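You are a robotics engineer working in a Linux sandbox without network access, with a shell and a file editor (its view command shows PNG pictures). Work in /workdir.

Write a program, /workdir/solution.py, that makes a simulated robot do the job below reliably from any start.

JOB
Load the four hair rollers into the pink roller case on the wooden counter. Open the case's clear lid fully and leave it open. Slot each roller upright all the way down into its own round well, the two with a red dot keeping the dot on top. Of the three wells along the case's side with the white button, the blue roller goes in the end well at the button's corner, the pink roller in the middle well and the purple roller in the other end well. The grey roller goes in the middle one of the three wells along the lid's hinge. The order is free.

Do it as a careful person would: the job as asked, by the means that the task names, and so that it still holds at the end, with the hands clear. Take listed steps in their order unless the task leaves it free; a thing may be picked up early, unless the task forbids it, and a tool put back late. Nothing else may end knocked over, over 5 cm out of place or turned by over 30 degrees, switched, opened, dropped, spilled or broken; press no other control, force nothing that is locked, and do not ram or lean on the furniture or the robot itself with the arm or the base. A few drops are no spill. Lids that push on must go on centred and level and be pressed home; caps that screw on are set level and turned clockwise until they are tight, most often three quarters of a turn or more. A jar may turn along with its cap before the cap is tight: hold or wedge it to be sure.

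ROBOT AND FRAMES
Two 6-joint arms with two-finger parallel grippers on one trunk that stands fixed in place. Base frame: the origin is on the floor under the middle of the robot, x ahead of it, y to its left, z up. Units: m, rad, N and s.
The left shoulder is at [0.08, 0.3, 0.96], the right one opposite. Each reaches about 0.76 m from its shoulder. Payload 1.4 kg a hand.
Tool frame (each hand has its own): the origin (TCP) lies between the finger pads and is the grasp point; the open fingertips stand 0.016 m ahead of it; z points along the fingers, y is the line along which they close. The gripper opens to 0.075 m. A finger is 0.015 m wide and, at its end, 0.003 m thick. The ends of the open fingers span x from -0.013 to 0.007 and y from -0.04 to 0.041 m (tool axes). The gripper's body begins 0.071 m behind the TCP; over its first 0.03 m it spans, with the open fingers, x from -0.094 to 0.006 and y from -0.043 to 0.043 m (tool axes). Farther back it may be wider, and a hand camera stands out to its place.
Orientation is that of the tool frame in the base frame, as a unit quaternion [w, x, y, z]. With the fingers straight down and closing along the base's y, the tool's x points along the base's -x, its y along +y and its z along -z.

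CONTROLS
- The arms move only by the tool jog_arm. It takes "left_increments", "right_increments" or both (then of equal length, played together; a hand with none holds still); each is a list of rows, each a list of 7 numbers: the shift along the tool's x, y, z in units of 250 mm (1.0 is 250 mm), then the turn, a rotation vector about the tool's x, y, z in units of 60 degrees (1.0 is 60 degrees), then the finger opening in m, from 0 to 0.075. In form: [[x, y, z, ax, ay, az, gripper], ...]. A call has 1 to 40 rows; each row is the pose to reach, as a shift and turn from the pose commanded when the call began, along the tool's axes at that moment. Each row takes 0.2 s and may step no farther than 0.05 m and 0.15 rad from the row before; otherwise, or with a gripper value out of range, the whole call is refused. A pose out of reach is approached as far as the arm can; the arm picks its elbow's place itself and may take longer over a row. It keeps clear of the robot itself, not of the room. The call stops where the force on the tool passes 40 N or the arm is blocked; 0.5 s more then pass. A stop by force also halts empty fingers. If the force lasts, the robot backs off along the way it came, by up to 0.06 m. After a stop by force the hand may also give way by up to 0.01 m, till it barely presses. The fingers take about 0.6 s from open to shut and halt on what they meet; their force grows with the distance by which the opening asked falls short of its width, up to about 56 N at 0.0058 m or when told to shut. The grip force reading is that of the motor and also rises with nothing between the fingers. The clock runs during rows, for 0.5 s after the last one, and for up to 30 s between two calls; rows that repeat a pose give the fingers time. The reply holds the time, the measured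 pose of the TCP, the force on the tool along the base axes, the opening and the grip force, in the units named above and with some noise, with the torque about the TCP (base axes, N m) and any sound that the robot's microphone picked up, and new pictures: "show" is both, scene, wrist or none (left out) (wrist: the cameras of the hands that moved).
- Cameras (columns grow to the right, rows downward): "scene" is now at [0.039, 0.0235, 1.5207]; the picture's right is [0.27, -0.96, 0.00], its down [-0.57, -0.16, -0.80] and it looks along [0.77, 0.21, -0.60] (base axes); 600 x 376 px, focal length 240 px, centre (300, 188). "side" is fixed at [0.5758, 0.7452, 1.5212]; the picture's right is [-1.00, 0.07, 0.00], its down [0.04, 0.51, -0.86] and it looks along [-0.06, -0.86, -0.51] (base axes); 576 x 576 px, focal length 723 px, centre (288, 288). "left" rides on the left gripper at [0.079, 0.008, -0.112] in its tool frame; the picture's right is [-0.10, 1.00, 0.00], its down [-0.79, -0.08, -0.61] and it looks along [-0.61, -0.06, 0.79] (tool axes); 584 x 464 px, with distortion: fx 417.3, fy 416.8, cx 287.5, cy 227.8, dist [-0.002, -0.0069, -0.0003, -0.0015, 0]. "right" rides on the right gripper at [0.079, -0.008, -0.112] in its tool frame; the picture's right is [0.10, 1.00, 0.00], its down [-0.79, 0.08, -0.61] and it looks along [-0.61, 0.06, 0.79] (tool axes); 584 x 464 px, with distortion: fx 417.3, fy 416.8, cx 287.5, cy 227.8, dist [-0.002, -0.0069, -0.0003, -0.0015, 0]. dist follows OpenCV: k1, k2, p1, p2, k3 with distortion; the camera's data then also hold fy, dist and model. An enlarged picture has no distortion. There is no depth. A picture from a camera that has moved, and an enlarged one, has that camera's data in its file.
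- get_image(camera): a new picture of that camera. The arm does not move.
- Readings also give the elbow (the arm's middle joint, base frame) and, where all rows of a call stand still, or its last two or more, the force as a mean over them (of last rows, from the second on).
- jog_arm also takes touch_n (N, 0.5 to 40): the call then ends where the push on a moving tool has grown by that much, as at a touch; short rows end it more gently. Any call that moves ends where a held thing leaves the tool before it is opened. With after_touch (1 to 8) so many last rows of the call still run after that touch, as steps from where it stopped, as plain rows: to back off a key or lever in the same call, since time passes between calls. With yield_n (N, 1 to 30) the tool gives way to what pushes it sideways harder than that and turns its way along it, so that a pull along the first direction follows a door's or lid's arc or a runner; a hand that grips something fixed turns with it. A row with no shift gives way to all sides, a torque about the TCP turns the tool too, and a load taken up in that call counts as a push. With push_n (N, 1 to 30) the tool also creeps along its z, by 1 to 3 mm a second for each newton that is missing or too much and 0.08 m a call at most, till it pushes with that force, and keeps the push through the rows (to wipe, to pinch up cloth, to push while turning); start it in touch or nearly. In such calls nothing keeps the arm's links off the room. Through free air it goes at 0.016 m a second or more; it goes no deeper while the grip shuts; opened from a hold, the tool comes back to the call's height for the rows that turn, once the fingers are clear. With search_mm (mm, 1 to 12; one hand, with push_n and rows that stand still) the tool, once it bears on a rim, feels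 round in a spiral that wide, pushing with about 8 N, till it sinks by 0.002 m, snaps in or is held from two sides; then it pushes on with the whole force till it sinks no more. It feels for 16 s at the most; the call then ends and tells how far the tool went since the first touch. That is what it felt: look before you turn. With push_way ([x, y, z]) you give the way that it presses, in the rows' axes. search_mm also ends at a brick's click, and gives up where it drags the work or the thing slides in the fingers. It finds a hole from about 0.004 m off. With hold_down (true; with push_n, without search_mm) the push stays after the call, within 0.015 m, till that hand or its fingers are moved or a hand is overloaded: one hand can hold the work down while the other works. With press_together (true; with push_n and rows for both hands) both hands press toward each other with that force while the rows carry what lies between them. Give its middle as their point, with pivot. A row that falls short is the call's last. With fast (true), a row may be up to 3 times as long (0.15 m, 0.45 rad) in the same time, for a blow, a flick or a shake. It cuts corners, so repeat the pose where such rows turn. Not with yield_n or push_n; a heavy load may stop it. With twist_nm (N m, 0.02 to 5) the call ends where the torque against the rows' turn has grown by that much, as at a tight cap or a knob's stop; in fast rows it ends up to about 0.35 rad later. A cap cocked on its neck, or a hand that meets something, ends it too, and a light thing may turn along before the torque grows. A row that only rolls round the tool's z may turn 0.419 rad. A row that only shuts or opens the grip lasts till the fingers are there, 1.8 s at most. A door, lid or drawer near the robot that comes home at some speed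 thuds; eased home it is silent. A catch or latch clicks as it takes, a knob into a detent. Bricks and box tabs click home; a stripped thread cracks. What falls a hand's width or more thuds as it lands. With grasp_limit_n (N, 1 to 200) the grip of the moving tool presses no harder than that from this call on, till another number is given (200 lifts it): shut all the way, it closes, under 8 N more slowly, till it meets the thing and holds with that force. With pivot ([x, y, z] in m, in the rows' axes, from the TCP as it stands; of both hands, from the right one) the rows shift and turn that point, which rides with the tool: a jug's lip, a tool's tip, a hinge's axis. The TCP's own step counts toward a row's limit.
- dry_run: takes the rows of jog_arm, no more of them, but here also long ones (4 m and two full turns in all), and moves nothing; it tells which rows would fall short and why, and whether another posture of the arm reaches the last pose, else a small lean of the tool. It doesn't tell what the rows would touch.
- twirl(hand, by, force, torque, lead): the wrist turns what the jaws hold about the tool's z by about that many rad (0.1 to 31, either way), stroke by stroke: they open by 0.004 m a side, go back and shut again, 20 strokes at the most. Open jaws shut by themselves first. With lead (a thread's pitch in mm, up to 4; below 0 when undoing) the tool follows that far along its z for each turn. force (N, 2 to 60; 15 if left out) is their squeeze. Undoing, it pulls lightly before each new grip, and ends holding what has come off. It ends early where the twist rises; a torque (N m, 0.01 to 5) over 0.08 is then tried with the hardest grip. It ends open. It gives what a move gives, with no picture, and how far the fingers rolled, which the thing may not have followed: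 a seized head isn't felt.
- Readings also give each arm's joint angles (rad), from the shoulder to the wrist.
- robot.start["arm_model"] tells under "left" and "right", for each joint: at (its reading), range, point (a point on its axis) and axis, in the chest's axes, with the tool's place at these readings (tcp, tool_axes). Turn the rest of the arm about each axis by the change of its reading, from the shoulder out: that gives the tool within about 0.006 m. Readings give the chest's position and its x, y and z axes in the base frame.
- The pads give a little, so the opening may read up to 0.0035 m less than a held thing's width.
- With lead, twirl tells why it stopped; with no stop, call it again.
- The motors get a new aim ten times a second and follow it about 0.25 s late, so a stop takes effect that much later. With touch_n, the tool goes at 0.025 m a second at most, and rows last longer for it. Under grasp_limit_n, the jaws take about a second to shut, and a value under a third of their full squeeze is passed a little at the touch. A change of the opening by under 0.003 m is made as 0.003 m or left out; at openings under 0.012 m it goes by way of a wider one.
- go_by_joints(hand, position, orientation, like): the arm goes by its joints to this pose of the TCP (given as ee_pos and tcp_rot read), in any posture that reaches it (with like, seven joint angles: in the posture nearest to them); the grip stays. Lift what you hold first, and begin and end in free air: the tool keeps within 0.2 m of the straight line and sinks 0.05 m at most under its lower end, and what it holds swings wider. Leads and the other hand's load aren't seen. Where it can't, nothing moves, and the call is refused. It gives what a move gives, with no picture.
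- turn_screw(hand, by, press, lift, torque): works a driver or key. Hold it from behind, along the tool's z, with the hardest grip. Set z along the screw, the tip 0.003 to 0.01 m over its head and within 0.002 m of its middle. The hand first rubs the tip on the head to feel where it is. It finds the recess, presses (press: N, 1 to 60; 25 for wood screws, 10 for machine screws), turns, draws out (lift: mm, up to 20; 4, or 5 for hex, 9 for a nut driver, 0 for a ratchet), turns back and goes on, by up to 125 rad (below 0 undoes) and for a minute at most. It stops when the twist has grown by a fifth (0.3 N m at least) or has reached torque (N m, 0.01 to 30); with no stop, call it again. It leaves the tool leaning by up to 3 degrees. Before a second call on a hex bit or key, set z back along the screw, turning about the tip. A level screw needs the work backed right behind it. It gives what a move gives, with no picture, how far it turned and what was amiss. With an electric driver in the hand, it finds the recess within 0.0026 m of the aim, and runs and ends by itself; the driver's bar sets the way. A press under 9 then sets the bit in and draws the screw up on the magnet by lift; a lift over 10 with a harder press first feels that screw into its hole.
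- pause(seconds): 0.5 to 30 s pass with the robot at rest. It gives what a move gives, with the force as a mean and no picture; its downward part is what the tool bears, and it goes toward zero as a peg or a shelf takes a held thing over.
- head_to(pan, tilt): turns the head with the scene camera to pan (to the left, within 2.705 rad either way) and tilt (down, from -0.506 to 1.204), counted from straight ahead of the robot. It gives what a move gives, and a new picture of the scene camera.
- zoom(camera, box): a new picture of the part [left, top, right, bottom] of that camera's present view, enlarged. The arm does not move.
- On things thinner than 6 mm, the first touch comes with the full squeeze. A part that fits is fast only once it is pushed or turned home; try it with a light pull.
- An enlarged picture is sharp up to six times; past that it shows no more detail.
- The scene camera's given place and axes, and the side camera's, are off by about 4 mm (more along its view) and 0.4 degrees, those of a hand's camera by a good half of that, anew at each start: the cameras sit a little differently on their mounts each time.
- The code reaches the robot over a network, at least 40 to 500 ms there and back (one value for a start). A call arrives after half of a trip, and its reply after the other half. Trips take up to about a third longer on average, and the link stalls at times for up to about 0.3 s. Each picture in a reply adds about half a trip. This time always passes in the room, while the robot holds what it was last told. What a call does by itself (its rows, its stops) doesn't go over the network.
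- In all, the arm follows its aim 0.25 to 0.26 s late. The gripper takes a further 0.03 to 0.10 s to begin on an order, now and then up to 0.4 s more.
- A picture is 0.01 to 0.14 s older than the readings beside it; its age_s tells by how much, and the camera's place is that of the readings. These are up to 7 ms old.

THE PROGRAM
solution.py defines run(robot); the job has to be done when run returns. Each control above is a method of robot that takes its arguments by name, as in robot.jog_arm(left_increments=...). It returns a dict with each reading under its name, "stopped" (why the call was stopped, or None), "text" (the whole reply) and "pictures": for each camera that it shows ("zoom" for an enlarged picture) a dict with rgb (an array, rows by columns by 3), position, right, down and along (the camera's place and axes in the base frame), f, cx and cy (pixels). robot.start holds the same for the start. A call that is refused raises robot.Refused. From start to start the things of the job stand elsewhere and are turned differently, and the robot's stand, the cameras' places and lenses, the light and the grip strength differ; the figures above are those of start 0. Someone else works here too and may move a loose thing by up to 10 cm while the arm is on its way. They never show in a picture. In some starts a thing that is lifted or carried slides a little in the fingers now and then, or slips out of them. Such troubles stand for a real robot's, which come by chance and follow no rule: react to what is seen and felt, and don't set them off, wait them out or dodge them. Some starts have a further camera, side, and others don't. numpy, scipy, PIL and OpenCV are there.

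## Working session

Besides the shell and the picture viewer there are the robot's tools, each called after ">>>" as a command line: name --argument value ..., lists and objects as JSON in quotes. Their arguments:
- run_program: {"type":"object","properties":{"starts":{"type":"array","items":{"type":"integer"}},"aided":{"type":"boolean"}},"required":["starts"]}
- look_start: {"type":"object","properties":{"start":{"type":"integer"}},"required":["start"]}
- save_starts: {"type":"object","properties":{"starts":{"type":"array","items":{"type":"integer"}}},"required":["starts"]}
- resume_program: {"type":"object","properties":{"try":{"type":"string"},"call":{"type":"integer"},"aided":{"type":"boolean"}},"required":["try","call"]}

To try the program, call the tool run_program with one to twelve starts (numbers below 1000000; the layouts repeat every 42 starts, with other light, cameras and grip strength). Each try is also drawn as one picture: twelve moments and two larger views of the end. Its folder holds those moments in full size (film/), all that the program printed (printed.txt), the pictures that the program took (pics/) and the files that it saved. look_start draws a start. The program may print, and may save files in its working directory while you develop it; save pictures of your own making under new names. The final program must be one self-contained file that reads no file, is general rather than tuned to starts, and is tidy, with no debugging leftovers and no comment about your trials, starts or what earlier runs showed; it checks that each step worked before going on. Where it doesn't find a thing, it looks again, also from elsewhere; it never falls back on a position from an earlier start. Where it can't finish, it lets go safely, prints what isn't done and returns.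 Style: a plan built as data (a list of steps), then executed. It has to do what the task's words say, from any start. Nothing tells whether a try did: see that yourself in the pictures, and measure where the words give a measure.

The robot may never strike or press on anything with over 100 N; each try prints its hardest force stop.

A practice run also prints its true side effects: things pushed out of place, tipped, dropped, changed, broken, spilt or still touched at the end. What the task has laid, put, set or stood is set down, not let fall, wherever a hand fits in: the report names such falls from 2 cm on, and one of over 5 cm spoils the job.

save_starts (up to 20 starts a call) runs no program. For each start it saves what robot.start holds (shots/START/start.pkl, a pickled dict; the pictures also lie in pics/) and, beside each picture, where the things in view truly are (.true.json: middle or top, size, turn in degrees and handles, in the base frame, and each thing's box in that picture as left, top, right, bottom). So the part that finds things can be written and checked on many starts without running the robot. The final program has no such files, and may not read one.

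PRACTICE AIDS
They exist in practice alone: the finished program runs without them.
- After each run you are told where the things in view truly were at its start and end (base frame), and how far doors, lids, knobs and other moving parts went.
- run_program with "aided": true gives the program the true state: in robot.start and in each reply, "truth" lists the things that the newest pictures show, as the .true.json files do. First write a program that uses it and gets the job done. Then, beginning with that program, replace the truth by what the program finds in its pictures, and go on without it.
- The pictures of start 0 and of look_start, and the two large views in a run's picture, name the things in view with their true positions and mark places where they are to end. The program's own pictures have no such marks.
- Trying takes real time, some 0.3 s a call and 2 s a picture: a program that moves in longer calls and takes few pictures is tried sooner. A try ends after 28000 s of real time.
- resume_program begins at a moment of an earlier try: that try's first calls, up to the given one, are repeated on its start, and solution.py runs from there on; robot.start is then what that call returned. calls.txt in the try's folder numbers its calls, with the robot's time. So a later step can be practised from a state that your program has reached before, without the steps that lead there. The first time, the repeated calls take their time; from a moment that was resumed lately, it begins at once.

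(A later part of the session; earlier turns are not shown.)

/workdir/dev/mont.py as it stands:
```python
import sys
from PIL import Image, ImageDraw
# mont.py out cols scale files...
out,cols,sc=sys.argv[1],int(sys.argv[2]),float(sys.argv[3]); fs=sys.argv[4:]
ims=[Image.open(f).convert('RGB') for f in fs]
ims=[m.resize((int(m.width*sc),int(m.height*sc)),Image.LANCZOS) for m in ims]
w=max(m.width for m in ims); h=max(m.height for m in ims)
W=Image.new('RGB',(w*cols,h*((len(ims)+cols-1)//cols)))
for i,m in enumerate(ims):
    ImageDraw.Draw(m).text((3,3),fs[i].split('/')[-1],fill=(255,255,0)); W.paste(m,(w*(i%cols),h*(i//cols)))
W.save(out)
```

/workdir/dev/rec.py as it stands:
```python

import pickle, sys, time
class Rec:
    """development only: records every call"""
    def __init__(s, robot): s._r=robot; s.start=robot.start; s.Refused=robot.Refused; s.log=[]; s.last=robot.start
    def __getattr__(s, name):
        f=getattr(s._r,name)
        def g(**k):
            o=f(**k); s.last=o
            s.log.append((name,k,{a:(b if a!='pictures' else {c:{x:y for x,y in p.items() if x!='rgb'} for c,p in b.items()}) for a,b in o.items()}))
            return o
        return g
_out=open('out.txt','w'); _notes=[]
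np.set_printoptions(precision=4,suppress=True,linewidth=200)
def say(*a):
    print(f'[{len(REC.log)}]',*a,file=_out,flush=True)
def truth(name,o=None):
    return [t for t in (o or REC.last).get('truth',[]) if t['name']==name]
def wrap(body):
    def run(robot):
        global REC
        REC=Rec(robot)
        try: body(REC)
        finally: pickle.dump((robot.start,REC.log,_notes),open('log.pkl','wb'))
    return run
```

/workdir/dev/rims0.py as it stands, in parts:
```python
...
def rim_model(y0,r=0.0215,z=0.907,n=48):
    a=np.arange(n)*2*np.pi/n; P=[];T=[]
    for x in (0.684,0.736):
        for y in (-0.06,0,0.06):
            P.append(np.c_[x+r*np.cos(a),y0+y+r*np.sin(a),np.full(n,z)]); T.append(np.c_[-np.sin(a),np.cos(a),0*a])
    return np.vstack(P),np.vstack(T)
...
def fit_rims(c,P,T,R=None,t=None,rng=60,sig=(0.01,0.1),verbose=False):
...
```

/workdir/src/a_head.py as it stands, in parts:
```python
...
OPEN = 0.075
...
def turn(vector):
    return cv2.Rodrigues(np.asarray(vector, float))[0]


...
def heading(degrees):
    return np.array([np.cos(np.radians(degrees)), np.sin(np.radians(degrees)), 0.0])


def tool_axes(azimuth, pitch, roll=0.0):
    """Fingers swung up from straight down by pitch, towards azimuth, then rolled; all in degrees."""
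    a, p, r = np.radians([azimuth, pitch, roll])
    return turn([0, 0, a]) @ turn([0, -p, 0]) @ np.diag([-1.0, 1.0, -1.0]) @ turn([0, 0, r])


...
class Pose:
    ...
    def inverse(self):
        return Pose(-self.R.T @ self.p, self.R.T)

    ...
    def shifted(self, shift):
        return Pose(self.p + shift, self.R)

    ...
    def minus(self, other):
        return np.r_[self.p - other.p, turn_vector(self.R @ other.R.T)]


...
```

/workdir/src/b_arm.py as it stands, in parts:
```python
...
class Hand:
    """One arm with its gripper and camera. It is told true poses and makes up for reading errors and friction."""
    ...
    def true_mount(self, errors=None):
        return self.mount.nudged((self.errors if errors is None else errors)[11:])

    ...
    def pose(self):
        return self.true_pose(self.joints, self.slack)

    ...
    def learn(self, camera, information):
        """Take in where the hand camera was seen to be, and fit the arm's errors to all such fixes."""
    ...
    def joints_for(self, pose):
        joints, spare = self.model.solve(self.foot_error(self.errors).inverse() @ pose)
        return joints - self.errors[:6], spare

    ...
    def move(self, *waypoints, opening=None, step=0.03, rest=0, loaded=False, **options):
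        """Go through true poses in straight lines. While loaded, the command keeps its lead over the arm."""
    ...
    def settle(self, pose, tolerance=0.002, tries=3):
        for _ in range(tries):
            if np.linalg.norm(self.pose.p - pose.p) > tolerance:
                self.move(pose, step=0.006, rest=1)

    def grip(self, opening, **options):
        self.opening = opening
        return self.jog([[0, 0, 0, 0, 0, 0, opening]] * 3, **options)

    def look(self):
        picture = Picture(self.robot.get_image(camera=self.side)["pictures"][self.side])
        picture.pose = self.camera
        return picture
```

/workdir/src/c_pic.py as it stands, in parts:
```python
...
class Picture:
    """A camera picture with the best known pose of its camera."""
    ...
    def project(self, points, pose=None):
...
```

>>> run_program --starts '[0]' --aided true

```text
start 0: the program ran to its end; ended at 49 s after 44 calls; force stops 0; side effects: none; picture: runs/006_start0/film.png
truly, at the start (base frame, m): heated roller set lid middle [0.689, -0.01, 0.938], turned to -0.0 degrees (shut 0.0, open 105.0); heated roller middle [0.496, 0.068, 0.88], turned -174.0 degrees; back middle roller well top [0.736, -0.01, 0.885], turned -90.0 degrees; heated roller middle [0.571, 0.173, 0.88], turned -137.0 degrees; front left roller well top [0.684, 0.05, 0.885], turned -90.0 degrees; hair curler middle [0.552, -0.036, 0.88], turned 52.0 degrees; front middle roller well top [0.684, -0.01, 0.885], turned -90.0 degrees; hair curler middle [0.536, -0.232, 0.88], turned -87.0 degrees; front right roller well top [0.684, -0.07, 0.885], turned -90.0 degrees; morning pill organiser Sunday lid middle [0.525, 0.347, 0.872], turned to -0.0 degrees (shut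 0.0, open 115.0); morning pill organiser Friday lid middle [0.523, 0.409, 0.872], turned to -0.0 degrees (shut 0.0, open 115.0); morning pill organiser Thursday lid middle [0.522, 0.44, 0.872], turned to -0.0 degrees (shut 0.0, open 115.0); morning pill organiser middle [0.525, 0.44, 0.86], turned -88.0 degrees; morning pill organiser Wednesday lid middle [0.521, 0.471, 0.872], turned to -0.0 degrees (shut 0.0, open 115.0); morning pill organiser Tuesday lid middle [0.52, 0.502, 0.872], turned to -0.0 degrees (shut 0.0, open 115.0); face cloth middle [0.595, -0.48, 0.855], its own corners [[0.474, -0.424, 0.853], [0.474, -0.427, 0.859], [0.713, -0.429, 0.859], [0.714, -0.426, 0.853]], 59% lying open
truly, at the end (base frame, m): heated roller set lid middle [0.72, -0.01, 1.029], turned to 67.9 degrees (shut 0.0, open 105.0); heated roller middle [0.496, 0.068, 0.88], turned -174.0 degrees; back middle roller well top [0.736, -0.01, 0.885], turned -90.0 degrees; heated roller middle [0.571, 0.173, 0.88], turned -137.0 degrees; front left roller well top [0.684, 0.05, 0.885], turned -90.0 degrees; hair curler middle [0.552, -0.036, 0.88], turned 52.0 degrees; front middle roller well top [0.684, -0.01, 0.885], turned -90.0 degrees; hair curler middle [0.536, -0.232, 0.88], turned -87.0 degrees; front right roller well top [0.684, -0.07, 0.885], turned -90.0 degrees; morning pill organiser Sunday lid middle [0.525, 0.347, 0.872], turned to -0.0 degrees (shut 0.0, open 115.0); morning pill organiser Thursday lid middle [0.522, 0.44, 0.872], turned to -0.0 degrees (shut 0.0, open 115.0); morning pill organiser middle [0.525, 0.44, 0.86], turned -88.0 degrees; morning pill organiser Wednesday lid middle [0.521, 0.471, 0.872], turned to -0.0 degrees (shut 0.0, open 115.0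); morning pill organiser Tuesday lid middle [0.52, 0.502, 0.872], turned to -0.0 degrees (shut 0.0, open 115.0); heated roller set power button middle [0.64, -0.06, 0.868], slid to -0.0 (shut 0.0, open 0.003); heated roller set middle [0.71, -0.01, 0.904], turned -90.0 degrees
truly, parts that move: heated roller set lid turns from 0 (shut) to 105 (open) degrees: -0 at the start, -0 to 68.1 on the way, 67.9 at the end; morning pill organiser Sunday lid turns from 0 (shut) to 115 (open) degrees: -0 at the start, -0 to -0 on the way, -0 at the end; morning pill organiser Friday lid turns from 0 (shut) to 115 (open) degrees: -0 at the start, -0 to -0 on the way, -0 at the end; morning pill organiser Thursday lid turns from 0 (shut) to 115 (open) degrees: -0 at the start, -0 to -0 on the way, -0 at the end; morning pill organiser Wednesday lid turns from 0 (shut) to 115 (open) degrees: -0 at the start, -0 to -0 on the way, -0 at the end; morning pill organiser Tuesday lid turns from 0 (shut) to 115 (open) degrees: -0 at the start, -0 to -0 on the way, -0 at the end; morning pill organiser Monday lid turns from 0 (shut) to 115 (open) degrees: -0 at the start, -0 to -0 on the way, -0 at the end; heated roller set power button slides from 0 (shut) to 3 (open) mm: -0 at the start, -0 to -0 on the way, -0 at the end
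```

```bash
cd /workdir; R=$(ls -d runs/* | tail -1); cat $R/out.txt | tail -17; python3 dev/mont.py view/a.png 3 0.9 $(ls $R/pics/*zoom.png)
```

```text
[11] fix right 220 dtcp [-1.2  0.1 -2.2] [-0.15  0.38  0.39]
[13] fix right 210 dtcp [-0.1  0.2 -0.4] [-0.12  0.1   0.06]
[15] fix right 209 dtcp [ 0.1  0.5 -0.7] [-0.06 -0.04 -0.07]
[15] at [ 0.1  0.6 -1.4  0.6  1.7  5.7] [-6.5 -3.  -0.5]
[18] 0 lid (-0.0, [0.772, -0.01, 0.96]) err [-1.4 -0.2 -3.  -4.5  9.7 -0.2] F [-2.6 -0.8 -0.4] lag [ -5. -10. -10.   2.   5.   5.] None []
[20] 5 lid (0.2, [0.772, -0.01, 0.96]) err [-0.4 -0.8 -9.1 -9.3 15.4  1.3] F [ 5.2  2.8 -0.9] lag [  3. -26.   7. -12.   7.  -3.] None []
[22] 10 lid (3.1, [0.772, -0.01, 0.96]) err [ -2.8  -1.8 -11.  -14.3  22.5  -2.6] F [ 5.4  1.9 -2. ] lag [  2. -32.  -4. -21.   3.   8.] None []
[24] 15 lid (8.3, [0.772, -0.01, 0.96]) err [ -2.7  -2.   -9.2 -20.   26.9   3.2] F [ 1.1  1.1 -3.6] lag [  4. -36. -10. -46.   8.   4.] None []
[26] 22 lid (17.0, [0.772, -0.01, 0.96]) err [ -3.9  -1.7  -3.4 -11.4  17.    1.9] F [-0.4  0.5 -2.4] lag [  4. -28. -20. -64.   8.  12.] None []
[28] 30 lid (27.3, [0.772, -0.01, 0.96]) err [-0.3  0.3  2.2 -1.  -1.9  1.7] F [-0.9 -0.3 -3.1] lag [ -3. -25. -17. -68.   9.   3.] None []
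[31] 38 lid (33.4, [0.772, -0.01, 0.96]) err [ -1.4   1.   -2.  -13.4   2.1   8.1] F [-3.7 -1.1 -2.8] lag [ -5. -25. -18. -55.  10.   8.] None []
[33] 46 lid (43.2, [0.772, -0.01, 0.96]) err [-1.   0.6  1.9 -2.8 -2.4  3.7] F [-6.2 -2.5 -1.8] lag [ -6.   6. -18. -41.   4.  12.] None []
[35] 54 lid (52.7, [0.772, -0.01, 0.96]) err [ 0.1  0.7  4.8  5.2 -7.3  2.5] F [-8.5 -2.8 -1.4] lag [ -6.  15. -10. -26.  -3.   0.] None []
[37] 62 lid (60.6, [0.772, -0.01, 0.96]) err [ 0.   1.2  4.5  2.4 -7.  10.1] F [-6.3 -1.1  0. ] lag [ -5.  15.   1. -13.   4.  -1.] None []
[39] 70 lid (68.1, [0.772, -0.01, 0.96]) err [-0.7  1.7  3.8 -0.2 -7.   6.1] F [-9.4 -3.6 -1.3] lag [-7. 15. -0.  2. 11. -1.] None []
[42] released (67.9, [0.772, -0.01, 0.96])
[44] (67.9, [0.772, -0.01, 0.96])
```

View /workdir/view/a.png

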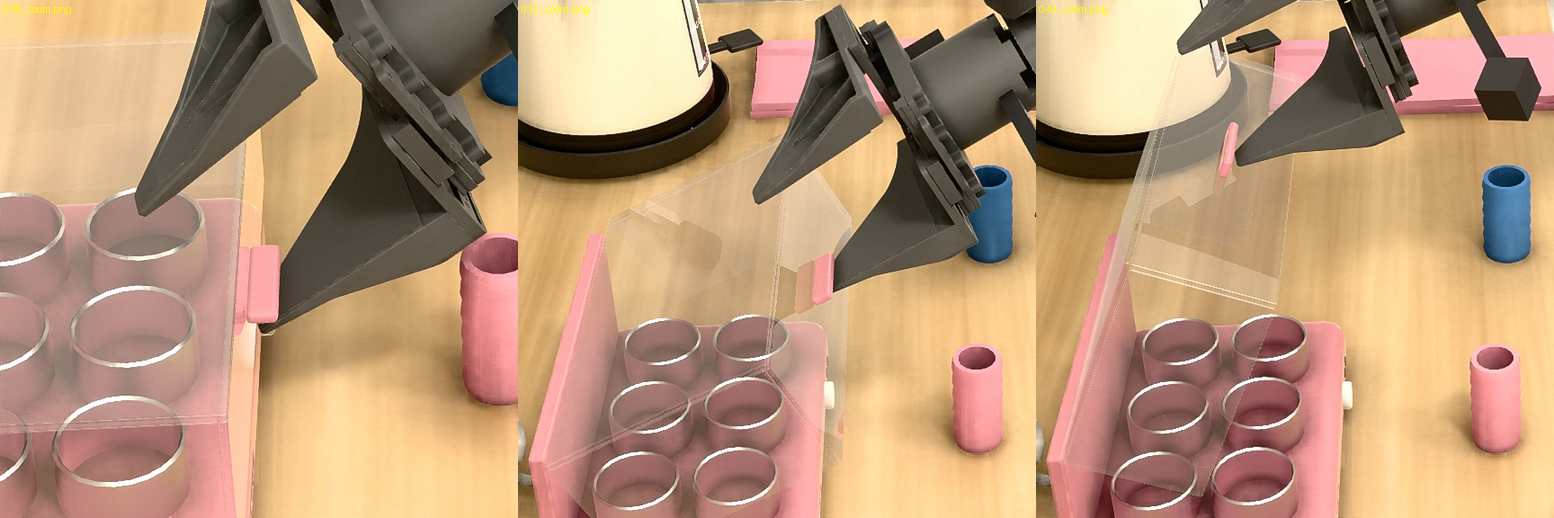

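```bash
cd /workdir; cat > dev/e4.py <<'E'

def quickfix(h,y0,first=False,learn=True):
    pic=h.look(); P,T=rim_model(y0); P=P+[XOFF[0],0,0]
    try: R,t,n,m=fit_rims(pic.data,P,T,pic.pose.R,pic.pose.p,rng=70 if first else 20)
    except Exception as e: say('nofix',e); return
    cam=Pose(t,R); d=cam.minus(pic.pose)
    dt=(cam@h.true_mount().inverse()).p-h.pose.p
    say('fix',h.side,n,'dtcp',(dt*1000).round(1),np.degrees(d[3:]).round(2))
    _notes.append((len(REC.log),pic.pose.p,pic.pose.R,h.pose.p,h.pose.R))
    if n>120 and learn: h.learn(cam,np.diag([1e7]*3+[1e6]*3))
    return dt
XOFF=[0]
def park(h): h.move(Pose(np.array([0.42,0.3*h.outward,0.99]),tool_axes(0,20)))
def calibrate(h,y0):
    s=h.outward
    h.move(Pose(np.array([0.42,0.3*s,0.97]),tool_axes(0,15)))
    for i,(p,a) in enumerate([((0.52,y0+0.12*s,1.03),(-22*s,38,0)),((0.50,y0-0.02*s,1.0),(5*s,45,0)),((0.58,y0+0.03*s,1.0),(-25*s,50,25*s))]):
        h.move(Pose(np.array(p),tool_axes(*a)),rest=1); quickfix(h,y0,i==0)
    say((h.errors*1000).round(1))
def lidpt(y0,local,alpha):
    return np.array([0.772,y0,0.96])+turn([0,np.radians(alpha),0])@np.array(local)
def lid_now(robot):
    o=robot.get_image(camera='scene'); t=truth('heated roller set lid',o)
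    return (t[0]["now"],t[0]["pivot"]) if t else None
def rollers(o):
    return [t for t in o['truth'] if t['name'] in('heated roller','hair curler')]
def body(robot):
    y0=truth('heated roller set lid',robot.start)[0]['pivot'][1]
    o=robot.head_to(pan=0.0,tilt=0.75); sc=Picture(o['pictures']['scene'])
    def zs(P,w):
        u,v=sc.project(np.array(P)); return robot.zoom(camera='scene',box=[int(u-w/2),int(v-w*.3133),int(u+w/2),int(v+w*.3133)])
    zs((0.62,y0,0.88),220); zs((0.69,y0,0.9),100)
    rs=rollers(o); hv=sorted([r for r in rs if r['name']=='heated roller'],key=lambda r:r['centre'][1])
    pos={'grey':hv[0],'purple':hv[1],'pink':[r for r in rs if r['size'][0]==0.03][0],'blue':[r for r in rs if r['size'][0]==0.034][0]}
    L=Hand(robot,'left'); calibrate(L,y0); park(L)
    h=Hand(robot,'right'); calibrate(h,y0)
    gap=0.068
    def hook(alpha,pitch,back=0.0,low=0.0):
        R=tool_axes(12,pitch,90); tip=lidpt(y0,(-0.129-back,0,-0.046-low),alpha)
        lower=-np.sign(R[2,1])
        return Pose(tip-R@np.array([0,lower*gap/2,0.016]),R)
    pre=hook(0,58,0.025,0.0)
    h.move(pre.shifted([-0.02,0,0.05]),opening=gap); h.move(pre,rest=1); quickfix(h,y0)
    h.move(hook(0,58,0.002,0.004),step=0.005)
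    for als in (range(0,31,5),range(35,56,5),range(60,76,5)):
        h.move(*[hook(a,58+a*0.2) for a in als],step=0.006,rest=1,loaded=True)
        say('lid',lid_now(robot),'err',(h.pose.minus(hook(als[-1],58+als[-1]*.2))*1000).round(1),'F',h.force,'lag',(h.lag*1000).round())
    h.move(h.pose.shifted([-0.09,-0.02,0.0]),step=0.015)
    def ramp(alpha):
        R=tool_axes(12,85+(alpha-65)*0.25); return Pose(lidpt(y0,(-0.128,-0.05,-0.072),alpha)-R@np.array([-0.0223,0,-0.004]),R)
    h.move(ramp(62).shifted([-0.07,0,0]),opening=0.0); zs((0.72,y0,1.03),130); h.move(ramp(62),step=0.015)
    for als in (range(65,91,5),(95,100),(103,),(106,),(109,),(112,)):
        h.move(*[ramp(a) for a in als],step=0.006,rest=1,loaded=True)
        say(als[-1],'lid',lid_now(robot),'err',(h.pose.minus(ramp(als[-1]))*1000).round(1),'F',h.force,'lag',(h.lag*1000).round())
    h.move(h.pose.shifted([-0.12,-0.03,-0.01]),opening=OPEN); park(h)
    l=lid_now(robot); say(l); XOFF[0]=l[1][0]-0.772; zs((0.72,y0,1.03),130)
    for name,h,well,pitch,azp,azw,ahead in (('grey',h,(0.736,0),71,30,23,0.007),('pink',h,(0.684,0),60,20,25,0.004),('blue',h,(0.684,-0.06),55,5,20,0.004),('purple',L,(0.684,0.06),56,-15,-22,0.004)):
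        R=tool_axes(azp,pitch); c=np.array(pos[name]['centre']); G=Pose(c+[0,0,0.018]-R[:,2]*ahead,R)
        back=-heading(azp)
        h.move(G.shifted(back*0.06+[0,0,0.09]),opening=OPEN); h.move(G.shifted(back*0.05+[0,0,0.01]),step=0.015,rest=1); quickfix(h,y0,learn=False)
        h.move(G,step=0.01,rest=1); h.settle(G); quickfix(h,y0,learn=False)
        o=h.grip(0.0,grasp_limit_n=18); say(name,'gap',h.gap,o[h.side+'_grip_force']); quickfix(h,y0,learn=False)
        h.move(G.shifted([0,0,0.09]),step=0.015); quickfix(h,y0,learn=False)
        W=np.array([well[0]+XOFF[0],y0+well[1],0.885]); R=tool_axes(azw,pitch); S=Pose(W+[0,0,0.048]-R[:,2]*ahead,R)
        say('reach',[h.joints_for(S.shifted([0,0,z]))[1].round(4) for z in (0,0.03,0.05)])
        h.move(S.shifted([-0.03,0,0.055])); h.move(S.shifted([0,0,0.04]),step=0.01,rest=1); quickfix(h,y0)
        corr=np.zeros(3)
        for k in range(3):
            h.move(S.shifted(corr+[0,0,0.030]),step=0.005,rest=1); quickfix(h,y0,learn=False)
            t=min(rollers(REC.last),key=lambda r:np.linalg.norm(r['centre']-h.pose.p)); e=np.array(t['centre'])-W-[0,0,0.06]
            say('hover',t['centre'],t['tilt'],'e',e*1000,'model',(h.pose.p-S.p-corr-[0,0,0.03])*1000,'gap',h.gap)
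            if k==0: robot.zoom(camera=h.side,box=[146,0,438,232])
            if np.hypot(*e[:2])<0.0012: break
            corr=h.pose.p-e-S.p-[0,0,0.03]
        for z in (0.015,0.0,-0.006):
            h.move(S.shifted(corr+[0,0,z]),step=0.005,rest=1,loaded=True); quickfix(h,y0,learn=False)
            t=min(rollers(REC.last),key=lambda r:np.linalg.norm(r['centre']-h.pose.p))
            say('down',z,t['centre'],t['tilt'],'model',((h.pose.p-S.p-corr-[0,0,z])*1000).round(1),h.force)
        h.grip(0.05); h.move(h.pose.shifted(-R[:,2]*0.03+[0,0,0.03]),step=0.01); h.move(h.pose.shifted(-heading(azw)*0.08+[0,0,0.02])); park(h)
        zs((0.69,y0,0.92),100)
run=wrap(body)
E
cat src/a_head.py src/b_arm.py src/c_pic.py dev/rec.py dev/rims0.py dev/e4.py > solution.py
```

```text
(no output)
```

>>> run_program --starts '[0]' --aided true

```text
start 0: the program ran to its end; ended at 216 s after 162 calls; force stops 0; side effects: none; picture: runs/007_start0/film.png
truly, at the start (base frame, m): heated roller set lid middle [0.689, -0.01, 0.938], turned to -0.0 degrees (shut 0.0, open 105.0); heated roller middle [0.496, 0.068, 0.88], turned -174.0 degrees; back middle roller well top [0.736, -0.01, 0.885], turned -90.0 degrees; heated roller middle [0.571, 0.173, 0.88], turned -137.0 degrees; front left roller well top [0.684, 0.05, 0.885], turned -90.0 degrees; hair curler middle [0.552, -0.036, 0.88], turned 52.0 degrees; front middle roller well top [0.684, -0.01, 0.885], turned -90.0 degrees; hair curler middle [0.536, -0.232, 0.88], turned -87.0 degrees; front right roller well top [0.684, -0.07, 0.885], turned -90.0 degrees; morning pill organiser Sunday lid middle [0.525, 0.347, 0.872], turned to -0.0 degrees (shut 0.0, open 115.0); morning pill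 organiser Friday lid middle [0.523, 0.409, 0.872], turned to -0.0 degrees (shut 0.0, open 115.0); morning pill organiser Thursday lid middle [0.522, 0.44, 0.872], turned to -0.0 degrees (shut 0.0, open 115.0); morning pill organiser middle [0.525, 0.44, 0.86], turned -88.0 degrees; morning pill organiser Wednesday lid middle [0.521, 0.471, 0.872], turned to -0.0 degrees (shut 0.0, open 115.0); morning pill organiser Tuesday lid middle [0.52, 0.502, 0.872], turned to -0.0 degrees (shut 0.0, open 115.0); face cloth middle [0.595, -0.48, 0.855], its own corners [[0.474, -0.424, 0.853], [0.474, -0.427, 0.859], [0.713, -0.429, 0.859], [0.714, -0.426, 0.853]], 59% lying open
truly, at the end (base frame, m): heated roller set lid middle [0.772, -0.01, 1.046], turned to 104.8 degrees (shut 0.0, open 105.0); heated roller middle [0.716, -0.033, 0.925], turned 120.0 degrees; back middle roller well top [0.736, -0.01, 0.885], turned -90.0 degrees; heated roller middle [0.698, 0.044, 0.937], turned -150.0 degrees; front left roller well top [0.684, 0.05, 0.885], turned -90.0 degrees; hair curler middle [0.687, -0.009, 0.915], turned 56.0 degrees; front middle roller well top [0.684, -0.01, 0.885], turned -90.0 degrees; hair curler middle [0.684, -0.069, 0.915], turned -71.0 degrees; front right roller well top [0.684, -0.07, 0.885], turned -90.0 degrees; morning pill organiser Saturday lid middle [0.524, 0.378, 0.872], turned to -0.0 degrees (shut 0.0, open 115.0); morning pill organiser middle [0.525, 0.44, 0.86], turned -88.0 degrees; morning pill organiser Tuesday lid middle [0.52, 0.502, 0.872], turned to -0.0 degrees (shut 0.0, open 115.0); morning pill organiser Monday lid middle [0.519, 0.533, 0.872], turned to -0.0 degrees (shut 0.0, open 115.0); face cloth middle [0.595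, -0.48, 0.855], its own corners [[0.474, -0.424, 0.853], [0.474, -0.427, 0.859], [0.713, -0.429, 0.859], [0.714, -0.426, 0.853]], 59% lying open; inhaler cup middle [0.62, 0.53, 0.885], turned -90.0 degrees; heated roller set power button middle [0.64, -0.06, 0.868], slid to -0.0 (shut 0.0, open 0.003)
truly, parts that move: heated roller set lid turns from 0 (shut) to 105 (open) degrees: -0 at the start, -0 to 105 on the way, 104.8 at the end; morning pill organiser Sunday lid turns from 0 (shut) to 115 (open) degrees: -0 at the start, -0 to -0 on the way, -0 at the end; morning pill organiser Friday lid turns from 0 (shut) to 115 (open) degrees: -0 at the start, -0 to -0 on the way, -0 at the end; morning pill organiser Thursday lid turns from 0 (shut) to 115 (open) degrees: -0 at the start, -0 to -0 on the way, -0 at the end; morning pill organiser Wednesday lid turns from 0 (shut) to 115 (open) degrees: -0 at the start, -0 to -0 on the way, -0 at the end; morning pill organiser Tuesday lid turns from 0 (shut) to 115 (open) degrees: -0 at the start, -0 to -0 on the way, -0 at the end; morning pill organiser Monday lid turns from 0 (shut) to 115 (open) degrees: -0 at the start, -0 to -0 on the way, -0 at the end; heated roller set power button slides from 0 (shut) to 3 (open) mm: -0 at the start, -0 to -0 on the way, -0 at the end
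```

```bash
cd /workdir; R=$(ls -d runs/* | tail -1); cat $R/out.txt | grep -v "^\[[0-9]*\] fix" | cut -c1-200
```

```text
[10] [ -5.    1.7   5.9  55.7 -30.7  56.3  15.    5.7  -2.9   9.8  -4.9  -2.9  -0.6   2.4   2.4  -2.2  -0.2]
[18] [ -0.9  10.7   2.2  -3.3  -7.1   4.7  -1.4  -2.4   0.9  -5.3 -11.6   1.3   1.4  -1.7  -1.7  -3.2  -0.5]
[24] lid (17.9, [0.772, -0.01, 0.96]) err [ -3.9  -2.9 -20.3 -28.5  54.9   5.5] F [-5.2 -2.  -4.8] lag [ -3. -22. -12. -34.  13.   0.]
[26] lid (52.9, [0.772, -0.01, 0.96]) err [-2.6  1.   5.6  0.9 -8.6  4.8] F [-7.6 -3.2 -4.1] lag [ -6.  17. -18. -16.  -1.  -2.]
[28] lid (72.8, [0.772, -0.01, 0.96]) err [-1.6  1.8  6.1  4.2 -8.  12.9] F [-14.2  -5.7  -6.4] lag [ -6.  21. -10.  -2.   6.  -2.]
[34] 90 lid (90.4, [0.772, -0.01, 0.96]) err [-1.4  0.3  0.3 -3.2  6.7  1.6] F [-7.8 -2.1 -1.2] lag [ -4.  20. -10.   1.  -5.  -6.]
[36] 100 lid (100.8, [0.772, -0.01, 0.96]) err [ 0.5  0.2 -0.2 -1.6  0.7  4.9] F [-8.  -3.3 -0.7] lag [-3. 18. -5.  5.  0. -5.]
[38] 103 lid (103.8, [0.772, -0.01, 0.96]) err [ 0.7  0.3 -0.6 -2.2  7.9 -1.9] F [-15.4  -5.5  -2.9] lag [ -4.  13.   6. -10.   4.  -6.]
[40] 106 lid (105.0, [0.774, -0.01, 0.96]) err [ 0.4  0.1 -0.5 -5.2  7.9  5.1] F [-10.8  -4.3  -3.1] lag [ -2.  11.   3. -28.   1.  -5.]
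[42] 109 lid (105.0, [0.776, -0.01, 0.96]) err [-1.5  0.1 -1.  -1.6  5.6 -0.3] F [-12.2  -2.9  -2.4] lag [ -4.  22. -22. -17.   5.  -7.]
[44] 112 lid (105.0, [0.781, -0.01, 0.96]) err [ 0.5  0.1 -1.  -5.8  5.5 -4.7] F [-9.9 -3.4 -1.8] lag [ -5.  16.  -9. -16. -12.  -3.]
[47] (104.8, [0.772, -0.01, 0.96])
[55] grey gap 0.0348 15.9
[58] reach [np.float64(0.0096), np.float64(0.0031), np.float64(-0.0021)]
[63] hover [0.734, -0.011, 0.938] 2 e [-2. -1. -7.] model [-0.668  -0.7419 -4.9664] gap 0.0348
[66] hover [0.737, -0.01, 0.951] 1 e [1. 0. 6.] model [-0.0292  0.0615  5.6964] gap 0.0348
[68] down 0.015 [0.739, -0.009, 0.937] 2 model [1.9 2.2 7.4] [14.3  5.2  0.2]
[70] down 0.0 [0.745, -0.008, 0.937] 4 model [ 6.5  1.8 20.2] [3.1 2.2 2.6]
[72] down -0.006 [0.743, -0.009, 0.937] 3 model [ 4.8  1.2 24.8] [-1.1 -0.3  3.8]
[84] pink gap 0.0288 16.5
[87] reach [np.float64(0.018), np.float64(0.0091), np.float64(0.0023)]
[92] hover [0.682, -0.011, 0.926] 1 e [ -2.  -1. -19.] model [ -1.6255  -0.9394 -15.3421] gap 0.0288
[95] hover [0.684, -0.01, 0.943] 0 e [ 0.  0. -2.] model [-0.8446 -0.2923 -2.7062] gap 0.0288
[97] down 0.015 [0.685, -0.011, 0.931] 0 model [-0.2  0.1 -0.3] [3.9 2.2 1.3]
[99] down 0.0 [0.685, -0.01, 0.915] 1 model [-0.1  0.2 -1. ] [5.6 3.4 1.8]
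[101] down -0.006 [0.685, -0.01, 0.915] 1 model [0.5 0.3 3.7] [-13.9  -5.9  -1.2]
[112] blue gap 0.0328 14.8
[115] reach [np.float64(0.0216), np.float64(0.0117), np.float64(0.0043)]
[120] hover [0.684, -0.069, 0.947] 1 e [0. 1. 2.] model [0.8039 1.2347 3.6326] gap 0.0328
[123] down 0.015 [0.682, -0.07, 0.924] 1 model [-0.7  0.3 -3.5] [7.1 2.9 0.8]
[125] down 0.0 [0.683, -0.069, 0.915] 0 model [-0.4  0.5  2.2] [8.  4.2 0.4]
[127] down -0.006 [0.684, -0.069, 0.915] 0 model [1.  1.4 6.5] [-0.2  0.6  4.1]
[138] purple gap 0.0352 15.1
[141] reach [np.float64(0.0303), np.float64(0.0203), np.float64(0.0127)]
[146] hover [0.679, 0.051, 0.939] 1 e [-5.  1. -6.] model [-1.7278 -0.1251 -3.6728] gap 0.0348
[149] hover [0.686, 0.049, 0.951] 2 e [ 2. -1.  6.] model [ 1.9269 -1.1967  5.137 ] gap 0.0348
[151] hover [0.685, 0.05, 0.937] 1 e [ 1.  0. -8.] model [ 0.9593 -0.2374 -6.6364] gap 0.0348
[153] down 0.015 [0.686, 0.05, 0.937] 2 model [ 0.7 -0.7  8. ] [15.4 -6.3  1.8]
[155] down 0.0 [0.696, 0.045, 0.938] 6 model [ 9.2 -4.5 21. ] [ 5.6 -2.7  4.5]
[157] down -0.006 [0.694, 0.046, 0.937] 6 model [ 7.1 -5.1 24.9] [-6.4  3.   3.9]
```

```bash
cd /workdir; ls; ls src dev runs; cat src/a_head.py
```

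```text
dev
pics
runs
shots
solution.py
src
start0
view
dev:
base.py
cal1.pkl
e1.py
e2.py
e3.py
e4.py
kin.py
mont.py
rec.py
rims0.py
summ.py
t1.py
t2.py
t3.py
t4.py
t5.py
t6.py
t7.py

runs:
003_start0
004_start0
004_start3
005_start0
006_start0
007_start0

src:
a_head.py
b_arm.py
c_pic.py
"""Open the roller case and stand each of the four hair rollers in its well.

The head camera finds the case and the rollers. Each arm is calibrated against the six metal rims of the wells,
which its hand camera sees. The plan is a list of steps; each step is checked when it has run, and what is left
is planned anew from a fresh look.
"""
import itertools
from dataclasses import dataclass, field, replace

import cv2
import numpy as np
from scipy.ndimage import map_coordinates
from scipy.optimize import least_squares
from scipy.spatial.transform import Rotation

UP = np.array([0.0, 0.0, 1.0])
OPEN = 0.075


class Failed(Exception):
    """A step did not have the effect that it should have had."""


# ---------------------------------------------------------------- geometry

def unit(v):
    return v / np.linalg.norm(v, axis=-1, keepdims=True)


def turn(vector):
    return cv2.Rodrigues(np.asarray(vector, float))[0]


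def turn_vector(matrix):
    return Rotation.from_matrix(matrix).as_rotvec()


def heading(degrees):
    return np.array([np.cos(np.radians(degrees)), np.sin(np.radians(degrees)), 0.0])


def tool_axes(azimuth, pitch, roll=0.0):
    """Fingers swung up from straight down by pitch, towards azimuth, then rolled; all in degrees."""
    a, p, r = np.radians([azimuth, pitch, roll])
    return turn([0, 0, a]) @ turn([0, -p, 0]) @ np.diag([-1.0, 1.0, -1.0]) @ turn([0, 0, r])


@dataclass
class Pose:
    p: np.ndarray
    R: np.ndarray

    def __matmul__(self, other):
        return Pose(self.p + self.R @ other.p, self.R @ other.R)

    def inverse(self):
        return Pose(-self.R.T @ self.p, self.R.T)

    def out(self, local):
        return np.asarray(local) @ self.R.T + self.p

    def into(self, world):
        return (np.asarray(world) - self.p) @ self.R

    def shifted(self, shift):
        return Pose(self.p + shift, self.R)

    def nudged(self, twist):
        return Pose(self.p + twist[:3], turn(twist[3:6]) @ self.R)

    def minus(self, other):
        return np.r_[self.p - other.p, turn_vector(self.R @ other.R.T)]


def between(a, b, step, angle_step):
    """Poses on the straight way from a to b, b included."""
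    twist = b.minus(a)
    count = int(max(1, np.ceil(np.linalg.norm(twist[:3]) / step), np.ceil(np.linalg.norm(twist[3:]) / angle_step)))
    return [a.nudged(twist * i / count) for i in range(1, count + 1)]
```

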